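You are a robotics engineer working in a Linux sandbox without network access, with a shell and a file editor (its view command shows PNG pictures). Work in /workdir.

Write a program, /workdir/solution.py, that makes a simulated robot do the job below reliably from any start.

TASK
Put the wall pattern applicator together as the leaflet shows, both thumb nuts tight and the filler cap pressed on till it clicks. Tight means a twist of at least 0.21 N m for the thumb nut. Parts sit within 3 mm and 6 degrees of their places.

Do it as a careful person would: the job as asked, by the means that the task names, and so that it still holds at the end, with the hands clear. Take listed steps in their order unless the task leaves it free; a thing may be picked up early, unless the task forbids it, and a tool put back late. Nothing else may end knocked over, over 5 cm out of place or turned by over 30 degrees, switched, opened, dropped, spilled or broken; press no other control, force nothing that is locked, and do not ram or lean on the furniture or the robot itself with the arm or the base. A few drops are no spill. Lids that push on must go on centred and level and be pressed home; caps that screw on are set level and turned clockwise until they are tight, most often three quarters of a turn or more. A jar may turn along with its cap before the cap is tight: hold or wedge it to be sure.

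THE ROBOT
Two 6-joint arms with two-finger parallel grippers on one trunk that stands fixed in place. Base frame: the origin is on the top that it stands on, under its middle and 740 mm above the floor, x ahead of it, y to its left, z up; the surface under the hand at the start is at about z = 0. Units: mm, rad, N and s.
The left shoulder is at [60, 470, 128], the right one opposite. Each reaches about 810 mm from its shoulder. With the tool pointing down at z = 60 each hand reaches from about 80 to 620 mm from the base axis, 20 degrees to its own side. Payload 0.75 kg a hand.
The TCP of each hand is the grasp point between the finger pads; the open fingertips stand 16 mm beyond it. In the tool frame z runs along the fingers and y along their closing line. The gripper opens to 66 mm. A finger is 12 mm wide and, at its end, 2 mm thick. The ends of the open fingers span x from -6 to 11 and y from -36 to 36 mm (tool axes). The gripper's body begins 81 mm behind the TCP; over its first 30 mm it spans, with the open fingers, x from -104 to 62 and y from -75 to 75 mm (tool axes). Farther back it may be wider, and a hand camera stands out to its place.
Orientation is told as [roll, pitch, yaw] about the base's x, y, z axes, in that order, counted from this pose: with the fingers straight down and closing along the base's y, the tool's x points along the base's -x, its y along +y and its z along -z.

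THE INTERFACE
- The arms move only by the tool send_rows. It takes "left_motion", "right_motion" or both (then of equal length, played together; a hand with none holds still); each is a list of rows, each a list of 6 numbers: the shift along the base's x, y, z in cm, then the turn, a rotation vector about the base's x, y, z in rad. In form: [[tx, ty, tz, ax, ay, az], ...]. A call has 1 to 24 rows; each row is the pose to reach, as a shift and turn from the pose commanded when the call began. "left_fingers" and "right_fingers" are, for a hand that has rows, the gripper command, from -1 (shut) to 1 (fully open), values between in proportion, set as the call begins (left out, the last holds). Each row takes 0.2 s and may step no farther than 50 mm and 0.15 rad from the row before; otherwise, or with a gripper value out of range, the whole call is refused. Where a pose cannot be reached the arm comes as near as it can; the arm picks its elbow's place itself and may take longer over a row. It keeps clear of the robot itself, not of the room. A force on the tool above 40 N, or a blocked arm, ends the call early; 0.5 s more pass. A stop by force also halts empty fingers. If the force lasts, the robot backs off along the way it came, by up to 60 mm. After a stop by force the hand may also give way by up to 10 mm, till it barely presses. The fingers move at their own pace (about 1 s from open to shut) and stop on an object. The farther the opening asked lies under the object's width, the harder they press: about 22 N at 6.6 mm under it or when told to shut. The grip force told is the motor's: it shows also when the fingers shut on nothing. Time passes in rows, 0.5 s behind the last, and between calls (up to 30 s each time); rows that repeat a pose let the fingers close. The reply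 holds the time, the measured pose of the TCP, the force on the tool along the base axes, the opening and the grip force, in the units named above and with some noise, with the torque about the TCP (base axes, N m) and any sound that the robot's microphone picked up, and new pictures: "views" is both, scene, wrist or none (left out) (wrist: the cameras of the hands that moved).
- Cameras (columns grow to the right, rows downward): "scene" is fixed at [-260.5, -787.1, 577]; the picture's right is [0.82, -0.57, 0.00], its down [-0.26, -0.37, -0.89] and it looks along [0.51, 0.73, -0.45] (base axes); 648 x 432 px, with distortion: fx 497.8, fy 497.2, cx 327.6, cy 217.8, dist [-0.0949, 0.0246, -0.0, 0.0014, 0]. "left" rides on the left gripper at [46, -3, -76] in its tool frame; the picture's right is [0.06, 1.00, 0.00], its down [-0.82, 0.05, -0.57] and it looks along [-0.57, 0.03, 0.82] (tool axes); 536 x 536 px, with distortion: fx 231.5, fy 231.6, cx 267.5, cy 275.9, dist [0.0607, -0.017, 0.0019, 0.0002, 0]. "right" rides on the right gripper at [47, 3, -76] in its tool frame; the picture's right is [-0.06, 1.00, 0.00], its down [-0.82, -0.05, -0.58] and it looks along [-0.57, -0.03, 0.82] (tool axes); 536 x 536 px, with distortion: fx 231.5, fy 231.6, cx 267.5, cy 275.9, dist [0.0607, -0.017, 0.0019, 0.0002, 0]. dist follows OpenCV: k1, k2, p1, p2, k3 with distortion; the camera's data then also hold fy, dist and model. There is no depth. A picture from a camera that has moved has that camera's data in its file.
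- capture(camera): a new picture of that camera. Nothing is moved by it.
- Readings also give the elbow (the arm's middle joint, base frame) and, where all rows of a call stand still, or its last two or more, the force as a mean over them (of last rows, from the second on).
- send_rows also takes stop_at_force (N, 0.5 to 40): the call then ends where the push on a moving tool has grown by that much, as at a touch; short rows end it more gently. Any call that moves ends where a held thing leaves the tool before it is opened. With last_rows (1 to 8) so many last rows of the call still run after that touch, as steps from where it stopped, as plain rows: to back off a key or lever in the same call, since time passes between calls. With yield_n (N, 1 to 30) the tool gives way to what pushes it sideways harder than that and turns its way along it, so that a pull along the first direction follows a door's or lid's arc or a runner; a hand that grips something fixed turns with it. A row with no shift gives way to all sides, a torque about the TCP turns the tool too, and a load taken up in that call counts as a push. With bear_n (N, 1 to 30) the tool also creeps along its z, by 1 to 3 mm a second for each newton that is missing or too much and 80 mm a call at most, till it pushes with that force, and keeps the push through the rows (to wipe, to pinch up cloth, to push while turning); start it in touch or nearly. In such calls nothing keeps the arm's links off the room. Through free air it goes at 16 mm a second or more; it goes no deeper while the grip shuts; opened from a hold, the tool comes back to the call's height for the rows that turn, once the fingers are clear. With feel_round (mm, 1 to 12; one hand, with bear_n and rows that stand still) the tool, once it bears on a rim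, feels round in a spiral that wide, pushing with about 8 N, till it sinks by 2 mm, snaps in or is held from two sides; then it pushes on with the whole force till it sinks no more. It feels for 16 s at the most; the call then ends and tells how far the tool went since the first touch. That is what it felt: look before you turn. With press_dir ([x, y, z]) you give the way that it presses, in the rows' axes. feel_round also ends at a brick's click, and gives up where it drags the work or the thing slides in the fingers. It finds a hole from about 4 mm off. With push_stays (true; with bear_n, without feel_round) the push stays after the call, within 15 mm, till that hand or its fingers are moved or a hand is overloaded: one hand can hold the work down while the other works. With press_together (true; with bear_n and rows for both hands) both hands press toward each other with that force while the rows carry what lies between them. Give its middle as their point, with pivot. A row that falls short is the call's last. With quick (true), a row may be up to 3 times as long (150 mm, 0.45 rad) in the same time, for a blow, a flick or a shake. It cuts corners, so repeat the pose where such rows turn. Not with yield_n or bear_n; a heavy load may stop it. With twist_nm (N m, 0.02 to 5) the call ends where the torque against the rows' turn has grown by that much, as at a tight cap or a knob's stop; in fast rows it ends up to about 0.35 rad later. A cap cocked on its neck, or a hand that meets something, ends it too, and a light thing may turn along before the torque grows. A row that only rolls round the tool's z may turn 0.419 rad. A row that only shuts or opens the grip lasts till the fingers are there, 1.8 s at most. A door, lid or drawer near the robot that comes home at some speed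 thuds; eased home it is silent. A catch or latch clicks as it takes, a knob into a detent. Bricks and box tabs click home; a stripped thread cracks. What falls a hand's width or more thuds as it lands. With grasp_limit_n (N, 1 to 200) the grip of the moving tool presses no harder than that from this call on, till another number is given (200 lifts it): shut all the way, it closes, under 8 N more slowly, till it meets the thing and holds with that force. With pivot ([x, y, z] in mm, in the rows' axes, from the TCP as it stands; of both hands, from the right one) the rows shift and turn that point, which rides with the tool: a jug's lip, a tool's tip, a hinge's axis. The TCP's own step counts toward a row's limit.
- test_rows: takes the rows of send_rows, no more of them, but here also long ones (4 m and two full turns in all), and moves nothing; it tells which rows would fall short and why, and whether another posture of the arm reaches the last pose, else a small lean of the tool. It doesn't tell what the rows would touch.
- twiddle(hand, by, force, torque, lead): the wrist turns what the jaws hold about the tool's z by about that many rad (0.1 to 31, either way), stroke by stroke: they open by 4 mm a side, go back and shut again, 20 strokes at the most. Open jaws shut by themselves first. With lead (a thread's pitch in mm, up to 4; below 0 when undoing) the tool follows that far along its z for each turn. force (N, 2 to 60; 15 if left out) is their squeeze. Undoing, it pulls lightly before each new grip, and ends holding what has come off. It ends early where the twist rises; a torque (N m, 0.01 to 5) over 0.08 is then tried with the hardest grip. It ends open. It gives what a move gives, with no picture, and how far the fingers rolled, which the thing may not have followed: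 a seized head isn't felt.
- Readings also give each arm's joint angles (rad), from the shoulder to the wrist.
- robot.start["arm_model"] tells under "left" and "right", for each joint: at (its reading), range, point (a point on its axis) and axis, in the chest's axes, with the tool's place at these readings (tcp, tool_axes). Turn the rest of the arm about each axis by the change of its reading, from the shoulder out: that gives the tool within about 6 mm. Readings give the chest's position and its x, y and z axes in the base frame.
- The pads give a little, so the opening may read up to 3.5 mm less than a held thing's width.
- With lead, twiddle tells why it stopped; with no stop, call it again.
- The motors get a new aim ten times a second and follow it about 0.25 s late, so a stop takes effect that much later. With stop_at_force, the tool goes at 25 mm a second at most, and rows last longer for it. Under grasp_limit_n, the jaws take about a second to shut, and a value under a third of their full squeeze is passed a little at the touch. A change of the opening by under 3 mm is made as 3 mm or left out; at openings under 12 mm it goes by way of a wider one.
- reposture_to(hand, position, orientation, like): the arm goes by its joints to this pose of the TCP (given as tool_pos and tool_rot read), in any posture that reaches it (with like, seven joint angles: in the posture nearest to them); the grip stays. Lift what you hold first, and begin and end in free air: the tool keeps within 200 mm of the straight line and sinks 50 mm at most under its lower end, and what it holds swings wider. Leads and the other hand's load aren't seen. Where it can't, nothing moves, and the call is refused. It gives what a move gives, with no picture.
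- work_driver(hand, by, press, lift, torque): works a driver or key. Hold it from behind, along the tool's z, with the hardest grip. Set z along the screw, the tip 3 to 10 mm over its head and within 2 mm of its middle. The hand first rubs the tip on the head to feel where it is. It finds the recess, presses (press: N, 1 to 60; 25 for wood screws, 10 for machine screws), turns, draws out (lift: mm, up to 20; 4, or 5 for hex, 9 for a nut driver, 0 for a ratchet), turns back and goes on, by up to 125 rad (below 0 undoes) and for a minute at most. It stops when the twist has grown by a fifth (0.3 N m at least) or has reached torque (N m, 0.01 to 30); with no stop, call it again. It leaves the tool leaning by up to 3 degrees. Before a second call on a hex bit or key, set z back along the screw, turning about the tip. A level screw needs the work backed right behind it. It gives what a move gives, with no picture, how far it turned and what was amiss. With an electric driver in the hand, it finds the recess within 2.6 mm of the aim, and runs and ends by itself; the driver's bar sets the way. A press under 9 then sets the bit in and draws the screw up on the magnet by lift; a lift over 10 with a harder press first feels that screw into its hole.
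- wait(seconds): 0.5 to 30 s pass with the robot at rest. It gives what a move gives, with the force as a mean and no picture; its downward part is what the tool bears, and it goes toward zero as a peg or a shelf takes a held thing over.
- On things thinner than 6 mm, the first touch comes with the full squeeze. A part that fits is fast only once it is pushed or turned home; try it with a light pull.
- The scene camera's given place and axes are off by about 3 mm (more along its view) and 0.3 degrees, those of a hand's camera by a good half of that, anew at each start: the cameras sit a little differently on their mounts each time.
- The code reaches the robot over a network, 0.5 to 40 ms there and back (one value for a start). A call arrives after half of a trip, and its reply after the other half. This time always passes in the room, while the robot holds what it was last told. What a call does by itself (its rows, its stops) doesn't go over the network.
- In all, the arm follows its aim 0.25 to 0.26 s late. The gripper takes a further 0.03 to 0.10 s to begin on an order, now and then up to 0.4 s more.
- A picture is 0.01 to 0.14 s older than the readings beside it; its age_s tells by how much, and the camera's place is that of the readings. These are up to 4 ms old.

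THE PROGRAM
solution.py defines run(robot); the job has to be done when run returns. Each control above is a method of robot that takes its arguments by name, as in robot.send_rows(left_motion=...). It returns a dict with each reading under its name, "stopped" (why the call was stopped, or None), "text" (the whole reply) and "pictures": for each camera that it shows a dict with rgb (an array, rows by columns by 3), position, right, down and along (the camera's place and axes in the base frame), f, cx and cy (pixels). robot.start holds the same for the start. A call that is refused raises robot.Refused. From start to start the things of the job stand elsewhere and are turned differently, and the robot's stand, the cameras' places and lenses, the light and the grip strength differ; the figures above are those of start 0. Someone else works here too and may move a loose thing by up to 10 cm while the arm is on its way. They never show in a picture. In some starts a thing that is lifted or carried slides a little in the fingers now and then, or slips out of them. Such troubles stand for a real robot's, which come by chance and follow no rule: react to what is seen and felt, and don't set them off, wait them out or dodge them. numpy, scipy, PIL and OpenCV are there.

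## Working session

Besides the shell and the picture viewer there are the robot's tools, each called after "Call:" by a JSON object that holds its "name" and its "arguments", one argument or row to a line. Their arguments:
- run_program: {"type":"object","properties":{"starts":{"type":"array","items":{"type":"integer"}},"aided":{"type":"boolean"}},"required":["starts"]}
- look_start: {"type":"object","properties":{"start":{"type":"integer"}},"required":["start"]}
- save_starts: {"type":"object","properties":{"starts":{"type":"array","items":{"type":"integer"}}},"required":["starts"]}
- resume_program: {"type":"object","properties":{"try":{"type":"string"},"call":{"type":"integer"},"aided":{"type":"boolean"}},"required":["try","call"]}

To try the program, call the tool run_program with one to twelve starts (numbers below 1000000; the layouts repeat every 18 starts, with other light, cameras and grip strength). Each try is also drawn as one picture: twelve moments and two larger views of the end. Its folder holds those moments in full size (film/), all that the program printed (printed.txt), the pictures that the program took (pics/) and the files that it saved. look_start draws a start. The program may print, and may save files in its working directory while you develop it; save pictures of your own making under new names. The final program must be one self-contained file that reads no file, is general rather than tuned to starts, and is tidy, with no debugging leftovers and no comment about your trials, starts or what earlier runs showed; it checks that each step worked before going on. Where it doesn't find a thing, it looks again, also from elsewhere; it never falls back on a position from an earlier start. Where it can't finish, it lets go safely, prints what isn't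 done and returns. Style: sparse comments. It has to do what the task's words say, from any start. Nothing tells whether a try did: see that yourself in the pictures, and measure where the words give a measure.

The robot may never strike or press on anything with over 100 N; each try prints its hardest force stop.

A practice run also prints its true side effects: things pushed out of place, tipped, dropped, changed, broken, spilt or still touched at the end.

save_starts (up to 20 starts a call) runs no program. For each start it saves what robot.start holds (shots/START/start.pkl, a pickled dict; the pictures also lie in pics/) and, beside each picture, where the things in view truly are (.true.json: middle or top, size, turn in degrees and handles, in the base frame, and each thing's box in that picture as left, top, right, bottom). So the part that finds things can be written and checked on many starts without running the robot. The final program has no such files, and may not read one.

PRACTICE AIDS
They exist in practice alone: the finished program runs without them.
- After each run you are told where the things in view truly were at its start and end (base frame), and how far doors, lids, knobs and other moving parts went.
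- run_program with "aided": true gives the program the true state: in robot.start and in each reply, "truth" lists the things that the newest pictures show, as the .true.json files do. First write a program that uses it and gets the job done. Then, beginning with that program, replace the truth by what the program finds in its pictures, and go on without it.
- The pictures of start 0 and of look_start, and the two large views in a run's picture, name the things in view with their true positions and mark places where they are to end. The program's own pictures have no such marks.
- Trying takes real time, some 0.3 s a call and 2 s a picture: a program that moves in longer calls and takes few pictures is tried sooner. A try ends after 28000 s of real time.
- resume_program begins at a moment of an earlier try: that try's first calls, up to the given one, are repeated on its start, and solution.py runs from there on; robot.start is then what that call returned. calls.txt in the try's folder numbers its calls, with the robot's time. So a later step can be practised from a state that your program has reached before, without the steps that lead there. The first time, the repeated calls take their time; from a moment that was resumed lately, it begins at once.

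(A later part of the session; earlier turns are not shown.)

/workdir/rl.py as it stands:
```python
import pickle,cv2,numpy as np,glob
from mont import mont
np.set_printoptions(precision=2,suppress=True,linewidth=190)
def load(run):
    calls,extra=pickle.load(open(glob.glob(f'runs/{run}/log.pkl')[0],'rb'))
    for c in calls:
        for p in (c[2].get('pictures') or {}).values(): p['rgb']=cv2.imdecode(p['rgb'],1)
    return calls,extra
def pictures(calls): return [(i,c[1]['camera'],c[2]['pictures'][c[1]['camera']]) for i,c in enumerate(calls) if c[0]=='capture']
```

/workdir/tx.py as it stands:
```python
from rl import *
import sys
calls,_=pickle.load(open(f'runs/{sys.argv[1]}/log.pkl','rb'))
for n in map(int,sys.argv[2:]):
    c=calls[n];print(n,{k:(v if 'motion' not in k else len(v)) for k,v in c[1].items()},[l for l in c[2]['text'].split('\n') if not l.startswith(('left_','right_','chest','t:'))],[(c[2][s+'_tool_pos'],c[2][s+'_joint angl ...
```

```bash
cd /workdir && grep -B14 -A3 "TROUBLE bearing" runs/028_start227/log.txt | cut -c1-170; python3 tx.py 028_start227 $(seq 196 205) | sed 's/"[a-z]* joints allow[^"]*",\?//' | cut -c1-200; grep -B5 -A9 "TROUBLE bearing" runs/028_start221/log.txt | cut -c1-170
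```

```text
176 truth bearing block [264.0, 237.0, 57.0] yaw 90.0 tilt 0
176 STEP 2 bearing block t 350.30
176 plan bearing block True left [ 0. -0. -1.] 0.13 [212.14 238.17  44.  ] [0. 0. 1.]
181 pick bearing block score 0.87/263 [-0.58 -0.58  5.16 -0.22  2.13  0.63]
181 last 0.95 132 [  62.99 -115.18    5.18] bearing block [66.0, -117.0, 13.0] yaw 105.0 tilt 0
181 plan bearing block True left [-0.03  0.   -1.  ] 0.13 [212.14 238.17  44.  ] [0. 0. 1.]
191 gripped 13.20 22.10 [ 0.42 -1.5   4.87  0.   -0.   -0.  ] [ 0.2 -7.2  0.2]
195 slide? bearing block score 0.66/73 [-0.14 -0.09 -0.46 -0.03 -3.41  0.04]
195 load bearing block score 0.66/73 [-0.14 -0.09 -0.46 -0.03 -3.41  0.04]
195 frame  score 0.73/155 [ 0.73 -0.04  0.56 -0.03 -0.11 -0.  ]
199 aligned [-0.1   0.01  0.18] [0.73 0.25 0.15]
200 entered [0.65 0.02 8.59 0.7  0.11 0.3 ] [-0.4  3.4 11. ]
201 sunk [0.42 0.57 8.38 1.   0.32 0.3 ] [-3.5  6.7 23.6]
202 more [0.33 0.91 7.98 1.07 0.37 0.3 ] [-5.   9.7 34.1]
203 TROUBLE bearing block stopped in row 3 (left hand): the force on the tool passed its limit at 44 N (the readings are from after the stop); the commanded pose is now t
208 slide? bearing block score 0.81/67 [ 1.01  0.01 -2.32 -0.    4.24  0.01]
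208 load bearing block score 0.76/74 [ 0.03  0.03 -0.01  0.02  0.04 -0.01]
213 put 4.22 [ 0.   5.1 17.8]
196 {'left_motion': 4} [] [([209.9, 235.4, 84.1], [0.92, -0.122, 0.0, 2.22, 0.133, 1.072, 0.852])]
197 {'left_motion': 10} [] [([215.6, 234.3, 87.6], [0.904, -0.12, 0.0, 2.204, 0.134, 1.077, 0.841])]
198 {'left_motion': 10} [] [([209.8, 235.3, 80.6], [0.918, -0.12, 0.0, 2.232, 0.136, 1.049, 0.848])]
199 {'left_motion': 10} [] [([210.2, 235.9, 81.2], [0.916, -0.124, 0.0, 2.232, 0.136, 1.052, 0.848])]
200 {'left_motion': 6} [] [([209.9, 235.9, 75.1], [0.916, -0.11, 0.0, 2.241, 0.14, 1.03, 0.848])]
201 {'left_motion': 5} [] [([210.1, 235.5, 74.9], [0.916, -0.113, 0.0, 2.244, 0.14, 1.023, 0.846])]
202 {'left_motion': 4} [] [([210.2, 235.2, 74.5], [0.916, -0.113, 0.0, 2.246, 0.14, 1.021, 0.846])]
203 {'left_motion': 4} [ 'stops so far: 1, the hardest at 44 N', 'stopped in row 3 (left hand): the force on the tool passed its limit at 44 N (the readings are from after the stop); the commanded pos
204 {'left_motion': 1} [ 'stops so far: 1, the hardest at 44 N'] [([210.2, 235.4, 74.9], [0.916, -0.117, 0.0, 2.248, 0.14, 1.018, 0.846])]
205 {'left_motion': 6} [ 'stops so far: 1, the hardest at 44 N'] [([209.4, 236.4, 109.3], [0.916, -0.176, 0.0, 2.182, 0.131, 1.148, 0.857])]
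123 plan bearing block True left [ 0. -0. -1.] 0.11 [314.95 186.71  44.  ] [0. 0. 1.]
126 pick bearing block score 0.89/161 [ 0.25 -1.28  1.52  0.11  0.11 -0.49]
126 last 0.88 161 [98.96 34.51  1.51] bearing block [99.0, 36.0, 13.0] yaw -20.0 tilt 0
126 plan bearing block True left [-0. -0. -1.] 0.11 [314.95 186.71  44.  ] [0. 0. 1.]
133 gripped 0.00 25.70 [ 0.44 -0.01  0.63 -0.    0.    0.01] [0.7 0.3 0.6]
134 TROUBLE bearing block the grip missed
139 found bearing block 1.06 [128.85 -25.62  13.  ] [-0. -0.  1.] bearing block [128.0, -23.0, 13.0] yaw -16.0 tilt 0
139 plan bearing block True left [-0.  0. -1.] 0.11 [314.95 186.71  44.  ] [0. 0. 1.]
143 pick bearing block score 0.90/291 [ 0.84  0.27  1.97  0.12  0.18 -0.95]
143 last 0.98 130 [128.79 -24.79   1.96] bearing block [128.0, -23.0, 13.0] yaw -16.0 tilt 0
143 plan bearing block True left [-0.01 -0.   -1.  ] 0.11 [314.95 186.71  44.  ] [0. 0. 1.]
150 gripped 13.00 32.90 [ 0.3  -0.99  0.1   0.   -0.   -0.  ] [ 0.6 -0.9  6.1]
154 load bearing block score 0.81/74 [ 0.28 -0.02 -0.01  0.01 -0.64  0.03]
154 frame  score 0.93/129 [ 0.5  -0.08  0.03  0.    0.11  0.03]
158 aligned [ 0.09  0.2  -0.03] [ 0.4   0.01 -0.15]
```

```bash
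cd /workdir && ls && wc -l p/*.py
```

```text
a1.py
a2.py
a3.py
a4.py
a5.py
a6.py
base0.py
build.py
c2.py
cache.py
cal.py
cam_004_start0.pkl
cam_006_start0.pkl
cam_006_start13.pkl
dev0.py
dev1.py
dev_a.py
dev_b.py
dev_c.py
dev_d.py
dev_h.py
dev_m.py
dev_n.py
dev_s.py
dev_state.py
e1.py
e2.py
en.py
eng.py
fs.py
lg.py
logs.py
m10.py
m11.py
m12.py
m13.py
m14.py
m15.py
m16.py
m17.py
m18.py
m19.py
m20.py
m21.py
m22.py
m23.py
m24.py
m25.py
m26.py
m27.py
m3.py
m9.py
mem.txt
mock.py
mont.py
mp.py
nb.py
off.py
old
p
p_v1
pics
plot.py
rl.py
rp.py
runs
sag.py
sh.py
shots
sight_014_start0.pkl
solution.py
src.py
st.py
start0
state.py
sub.py
t1.py
t2.py
t3.py
t4.py
t5.py
t6.py
t7.py
t8.py
t9.py
th.py
top.py
tx.py
v
z.py
  136 p/0_base.py
  195 p/1_arm.py
  345 p/2_view.py
  108 p/3_parts.py
   99 p/4_calib.py
  161 p/5_plan.py
  131 p/6_find.py
  336 p/7_job.py
  390 p/7_job2.py
   17 p/8_run.py
 1918 total
```

```bash
cd /workdir && cat p/0_base.py p/1_arm.py
```

```text
"""Assembles the wall pattern applicator with two arms and their wrist cameras.

Lengths are in mm, angles in rad, poses are 4x4 matrices in the base frame.
"""
import copy
import itertools
import math
import re
from collections import namedtuple
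from contextlib import suppress
from functools import cached_property, lru_cache

import cv2
import numpy as np
from scipy.optimize import least_squares
from scipy.spatial import ConvexHull, KDTree
from scipy.spatial.transform import Rotation

X, Y, Z = np.eye(3)
DEG = math.pi / 180
norm = np.linalg.norm


class Trouble(Exception):
    """A step did not work out."""


# ---------------------------------------------------------------- poses

def shift(x=0.0, y=0.0, z=0.0):
    M = np.eye(4)
    M[:3, 3] = x, y, z
    return M


def turn(vector):
    M = np.eye(4)
    M[:3, :3] = cv2.Rodrigues(np.array(vector, float))[0]
    return M


def exp(d):
    M = turn(d[3:])
    M[:3, 3] = d[:3]
    return M


def log(M):
    return np.r_[M[:3, 3], Rotation.from_matrix(M[:3, :3]).as_rotvec()]


def inv(M):
    N = np.eye(4)
    N[:3, :3] = M[:3, :3].T
    N[:3, 3] = -M[:3, 3] @ M[:3, :3]
    return N


def apply(M, points):
    return np.asarray(points, float) @ M[:3, :3].T + M[:3, 3]


def placed(M, point):
    """The orientation of M at another point."""
    N = M.copy()
    N[:3, 3] = point
    return N


def apart(A, B):
    """Distance and angle between two poses."""
    cos = (np.sum(A[:3, :3] * B[:3, :3]) - 1) / 2
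    return norm(A[:3, 3] - B[:3, 3]), math.acos(min(1, max(-1, cos)))


DOWN = turn(math.pi * Y)


# ---------------------------------------------------------------- kinematics

SIDE = {"left": -1, "right": 1}
UPPER, FORE, HAND = math.hypot(59.5, 300), 300.0, 199.8
CRANK = math.atan2(59.5, 300)
LOW = np.array([-3.0, -1.75, 0.33, -2.9, 0.25, -2.97])
HIGH = np.array([3.0, 1.2, 3.03, 2.9, 2.15, 2.97])
STIFFNESS = np.array([43, 265, 190, 78, 37, 10.4])  # N m per rad


def shoulder(side):
    return np.array([60.0, -470.0 * SIDE[side], 128.0])


def forward(side, q):
    s = SIDE[side]
    return (shift(*shoulder(side)) @ turn(s * q[0] * Z) @ turn(q[1] * Y) @ shift(59.5, 0, 300)
            @ turn(q[2] * Y) @ shift(z=FORE) @ turn(s * q[3] * Z) @ turn(q[4] * Y)
            @ turn(s * q[5] * Z) @ shift(z=HAND))


def inverse(side, M):
    s = SIDE[side]
    x, y, z = M[:3, 3] - HAND * M[:3, 2] - shoulder(side)
    cos = (x * x + y * y + z * z - UPPER ** 2 - FORE ** 2) / (2 * UPPER * FORE)
    if abs(cos) > 1:
        return None
    bend, waist = math.acos(cos), math.atan2(y, x)
    lift = math.atan2(math.hypot(x, y), z) - math.atan2(FORE * math.sin(bend), UPPER + FORE * cos)
    ca, sa, cb, sb = math.cos(waist), math.sin(waist), math.cos(lift + bend), math.sin(lift + bend)
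    W = np.array([[ca * cb, sa * cb, -sb], [-sa, ca, 0], [ca * sb, sa * sb, cb]]) @ M[:3, :3]
    return np.array([s * waist, lift - CRANK, bend + CRANK, s * math.atan2(W[1, 2], W[0, 2]),
                     math.acos(min(1, max(-1, W[2, 2]))), s * math.atan2(W[2, 1], -W[2, 0])])


def levers(q):
    """How far the upper arm, the forearm and the hand each reach out."""
    pitch = q[1] + q[2]
    return np.array([UPPER * math.sin(q[1] + CRANK), FORE * math.sin(pitch),
                     HAND * (math.sin(pitch) * math.cos(q[4]) + math.cos(pitch) * math.cos(q[3]) * math.sin(q[4]))])


def ordinary(side, q):
    """Whether the hand hangs low and the joints keep away from where the robot would pick another posture."""
    tool = forward(side, q)
    return tool[2, 2] < -0.45 and tool[2, 3] < 420 and q[2] > 0.5 and levers(q)[:2].sum() > 90


def sag(q):
    """How far each joint's aim has to lead it to bear the arm's weight."""
    upper, fore, hand = levers(q)
    return -1e-5 * np.array([0, 6.4 * upper + 2.9 * fore + 1.1 * hand, 3.6 * fore + 1.7 * hand, 0, 3.3 * hand, 0])


def friction(q):
    """Half of each joint's dead band; it grows with the load on the joint."""
    upper, fore, _ = levers(q)
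    return 1e-3 * np.array([5.2, 1.5 + 0.023 * max(upper + fore, 150), 1.3 + 0.026 * max(fore, 120), 2.5, 2.0, 3.0])


# ---------------------------------------------------------------- one arm

HOP = [(9, 2), (16, 6), (16, 6), (11, 3), (7, 0), (3, 0), (1, 0), (0, 0), (0, 0), (0, 0)]


def way_out(tool):
    """The most upward direction that runs along the pads; beside an arm's foot, back along the fingers."""
    if min(norm((tool[:3, 3] - shoulder(side))[:2]) for side in SIDE) < 148:
        return -tool[:3, 2]
    way = Z - tool[2, 1] * tool[:3, 1] - 0.01 * tool[:3, 2]
    return way / norm(way)


class Arm:
    """Moves one arm by its true, calibrated tool pose, making up for the joints' friction."""

    def __init__(self, robot, side):
        self.robot, self.side, self.clicks = robot, side, 0
        self.read(robot.start)
        self.command = placed(DOWN, forward(side, self.q + sag(self.q))[:3, 3])
        self.checks = 2  # how many moves have borne out the commanded pose
        self.fix = np.zeros(15)  # joint offsets, base shift, flange error
        self.sightings = []
        self.mount = inv(self.reading) @ camera_pose(robot.start["pictures"][side])
        self.load = self.hold = None  # the part in the fingers and how it was taken
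        self.held = self.origin = None  # its pose in the tool's axes and where it came from
        self.parked = False

    def read(self, reply):
        side = self.side
        M = shift(*reply[side + "_tool_pos"])
        M[:3, :3] = Rotation.from_euler("xyz", reply[side + "_tool_rot"]).as_matrix()
        self.reading = M @ DOWN
        self.q = np.delete(reply[side + "_joint angles"], 2)
        finer = inverse(side, self.reading)
        if finer is not None and np.abs(finer - self.q).max() < 0.01:
            self.q = finer
        self.width = reply[side + "_gripper_width"]
        self.squeeze = reply[side + "_gripper_force"]
        self.force = np.array(reply[side + "_contact_force"])
        self.stopped, self.text = reply["stopped"], reply["text"]
        self.clicks += bool(re.search("heard:.*(snap|click)", self.text))

    def tool(self, q=None, fix=None):
        q = self.q if q is None else q
        fix = self.fix if fix is None else fix
        return shift(*fix[6:9]) @ forward(self.side, q + fix[:6]) @ exp(fix[9:])

    def solve(self, M, slack=0.0):
        """Joint readings that put the tool at M, or None."""
        q = inverse(self.side, shift(*-self.fix[6:9]) @ M @ inv(exp(self.fix[9:])))
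        if q is None:
            return None
        q -= self.fix[:6]
        return q if (q > LOW - slack).all() and (q < HIGH + slack).all() else None

    def aim(self):
        aim = inverse(self.side, self.command)
        return self.q + sag(self.q) if aim is None else aim

    def send(self, poses, opening=None, **options):
        start, self.command = self.command, poses[-1]
        options[self.side + "_motion"] = [[float(v) for v in (*(M - start)[:3, 3] / 10, *log(M @ inv(start))[3:])]
                                          for M in poses]
        if opening is not None:
            options[self.side + "_fingers"] = float(np.clip(opening / 33 - 1, -1, 1))
        try:
            self.read(self.robot.send_rows(**options))
        except self.robot.Refused as refusal:
            self.command = start
            raise Trouble(str(refusal)) from None
        short = self.stopped or "out of reach" in self.text
        if short or "feel_round" in options:
            self.rebase()
        if self.load:
            self.load.pose = self.tool() @ self.held
            if self.width < self.hold.width - 5 or "left the tool" in str(self.stopped):
                self.load.known, self.load = False, None
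                raise Trouble("it slipped out of the fingers")
        if short and "feel_round" not in options:
            raise Trouble(self.stopped or "the arm fell short")

    def rebase(self):
        """Takes note that the robot now holds the arm where it is."""
        self.command, self.checks = forward(self.side, self.q + sag(self.q)), 1

    def play(self, aims, **options):
        """Sends the joints' aims as rows, with more rows between those that lie too far apart."""
        last, poses = self.aim(), []
        for aim in aims:
            distance, angle = apart(poses[-1] if poses else self.command, forward(self.side, aim))
            n = 1 + int(max(distance / 46, angle / 0.138))
            poses += [forward(self.side, last + (aim - last) * (k + 1) / n) for k in range(n)]
            last = aim
        for k in range(0, len(poses), 24):
            self.send(poses[k:k + 24], **options)

    def relax(self, **options):
        self.play([self.q + sag(self.q)], **options)

    def follow(self, path, **options):
        """Runs through joint vectors, one a row, each joint's aim leading it by its friction."""
        start = mark = self.q
        way, aims = np.zeros(6), []
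        lead = np.clip(self.aim() - start - sag(start), -friction(start), friction(start))
        for q in path:
            moving = np.abs(q - mark) > 2e-4
            way = np.where(moving, np.sign(q - mark), way)
            mark = np.where(moving, q, mark)
            lead = np.where(moving, way * friction(q), lead)
            aims.append(q + sag(q) + lead)
        self.play(aims, **options)
        slid = (way * (self.q - start) > 3e-4) | (np.abs(np.array(path) - start).max(0) > 0.02)
        self.checks += slid.sum() / 6
        self.command = forward(self.side, aims[-1] + slid * (self.q - path[-1]) / min(max(self.checks, 1), 6))

    def paced(self, way, step):
        """Samples way(0..1) into rows of at most step mm that ease out at the end."""
        ts = np.linspace(0, 1, 13)
        poses = [self.tool(way(t)) for t in ts]
        gaps = [apart(a, b) for a, b in zip(poses, poses[1:])]
        run = np.r_[0, np.cumsum([max(d / step, a / 0.1) + 1e-9 for d, a in gaps])]
        ease = min(0.7, run[-1] / 2)
        marks = np.linspace(0, run[-1] - ease, math.ceil(run[-1] - ease) + 1)[1:]
        return [way(t) for t in np.interp([*marks, run[-1] - 0.3 * ease, run[-1], run[-1]], run, ts)]

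    def straight(self, start, goal, step=30):
        twist = log(goal @ inv(start))[3:]

        def way(t):
            q = self.solve(placed(turn(t * twist) @ start, (1 - t) * start[:3, 3] + t * goal[:3, 3]), 0.07)
            if q is None:
                raise Trouble("out of reach")
            return q
        return self.paced(way, step)

    def line(self, goal, step=30, **options):
        self.follow(self.straight(self.tool(), goal, step), **options)

    def arc(self, start, goal):
        return self.paced(lambda t: start + t * (goal - start), 36)

    def swing(self, q, **options):
        self.follow(self.arc(self.q, q), **options)

    def step(self, shifts, twist=(0, 0, 0), **options):
        """Rows as plain shifts of the commanded pose."""
        turned = placed(turn(twist) @ self.command, self.command[:3, 3])
        self.send([shift(*move) @ turned for move in shifts], **options)

    def slide(self, move, **options):
        n = min(20, 1 + int(norm(move) / 2.5))
        self.step([move * min(1, (k + 1) / n) for k in range(n + 2)], **options)

    def align(self, goal, at=(0, 0, 0), within=0.5, angle=0.02, tries=6):
        """Corrects the pose by hops that always end the same way, which leaves the joints' friction the same."""
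        side = turn(heading(self, goal[:3, 3]) * Z)[:3, 1]
        for k in range(tries):
            tool = self.tool()
            twist = log(goal @ inv(tool))[3:]
            miss = apply(goal, at) - apply(tool, at)
            if k and norm(miss * [1, 1, 0.3]) < within + 0.08 * k and (norm(twist) < angle or k > 3):
                break
            twist *= norm(twist) > 0.8 * angle and k in (1, 3)
            move = (0.7 if k > 1 else 1) * miss - np.cross(twist, tool[:3, :3] @ at) + 3 * (k == 0) * Z
            self.step([move + up * Z + aside * side for up, aside in HOP], twist)
        return apply(self.tool(), at) - apply(goal, at)

    def withdraw(self, distance, way=None, **options):
        way = way_out(self.tool()) if way is None else way
        self.line(shift(*distance * way) @ self.tool(), 12, **options)

    def roll(self, angle, pace, **options):
        """Turns about the tool's axis, clockwise as seen from the wrist for a positive angle."""
        n = max(1, math.ceil(abs(angle) / pace))
        self.send([self.command @ turn(angle * (k + 1) / n * Z) for k in range(n)], **options)

    def tighten(self, torque):
        """Twists what the fingers hold clockwise; tells whether it took that torque. The fingers end open."""
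        self.read(self.robot.twiddle(hand=self.side, by=1.2, force=60, torque=torque, lead=1.0))
        self.rebase()
        return "rose to the torque" in self.text

    def spring(self, at, force):
        """The change of the joints' aims that makes this point of the tool push with that force."""
        point = apply(self.tool(), at)
        return np.array([(apply(self.tool(self.q + 1e-4 * e), at) - point) @ force * 10 for e in np.eye(6)]) / STIFFNESS

    def grip(self, opening, **options):
        self.send([self.command], opening, **options)

    def look(self):
        return View(self, self.robot.capture(camera=self.side)["pictures"][self.side])
```

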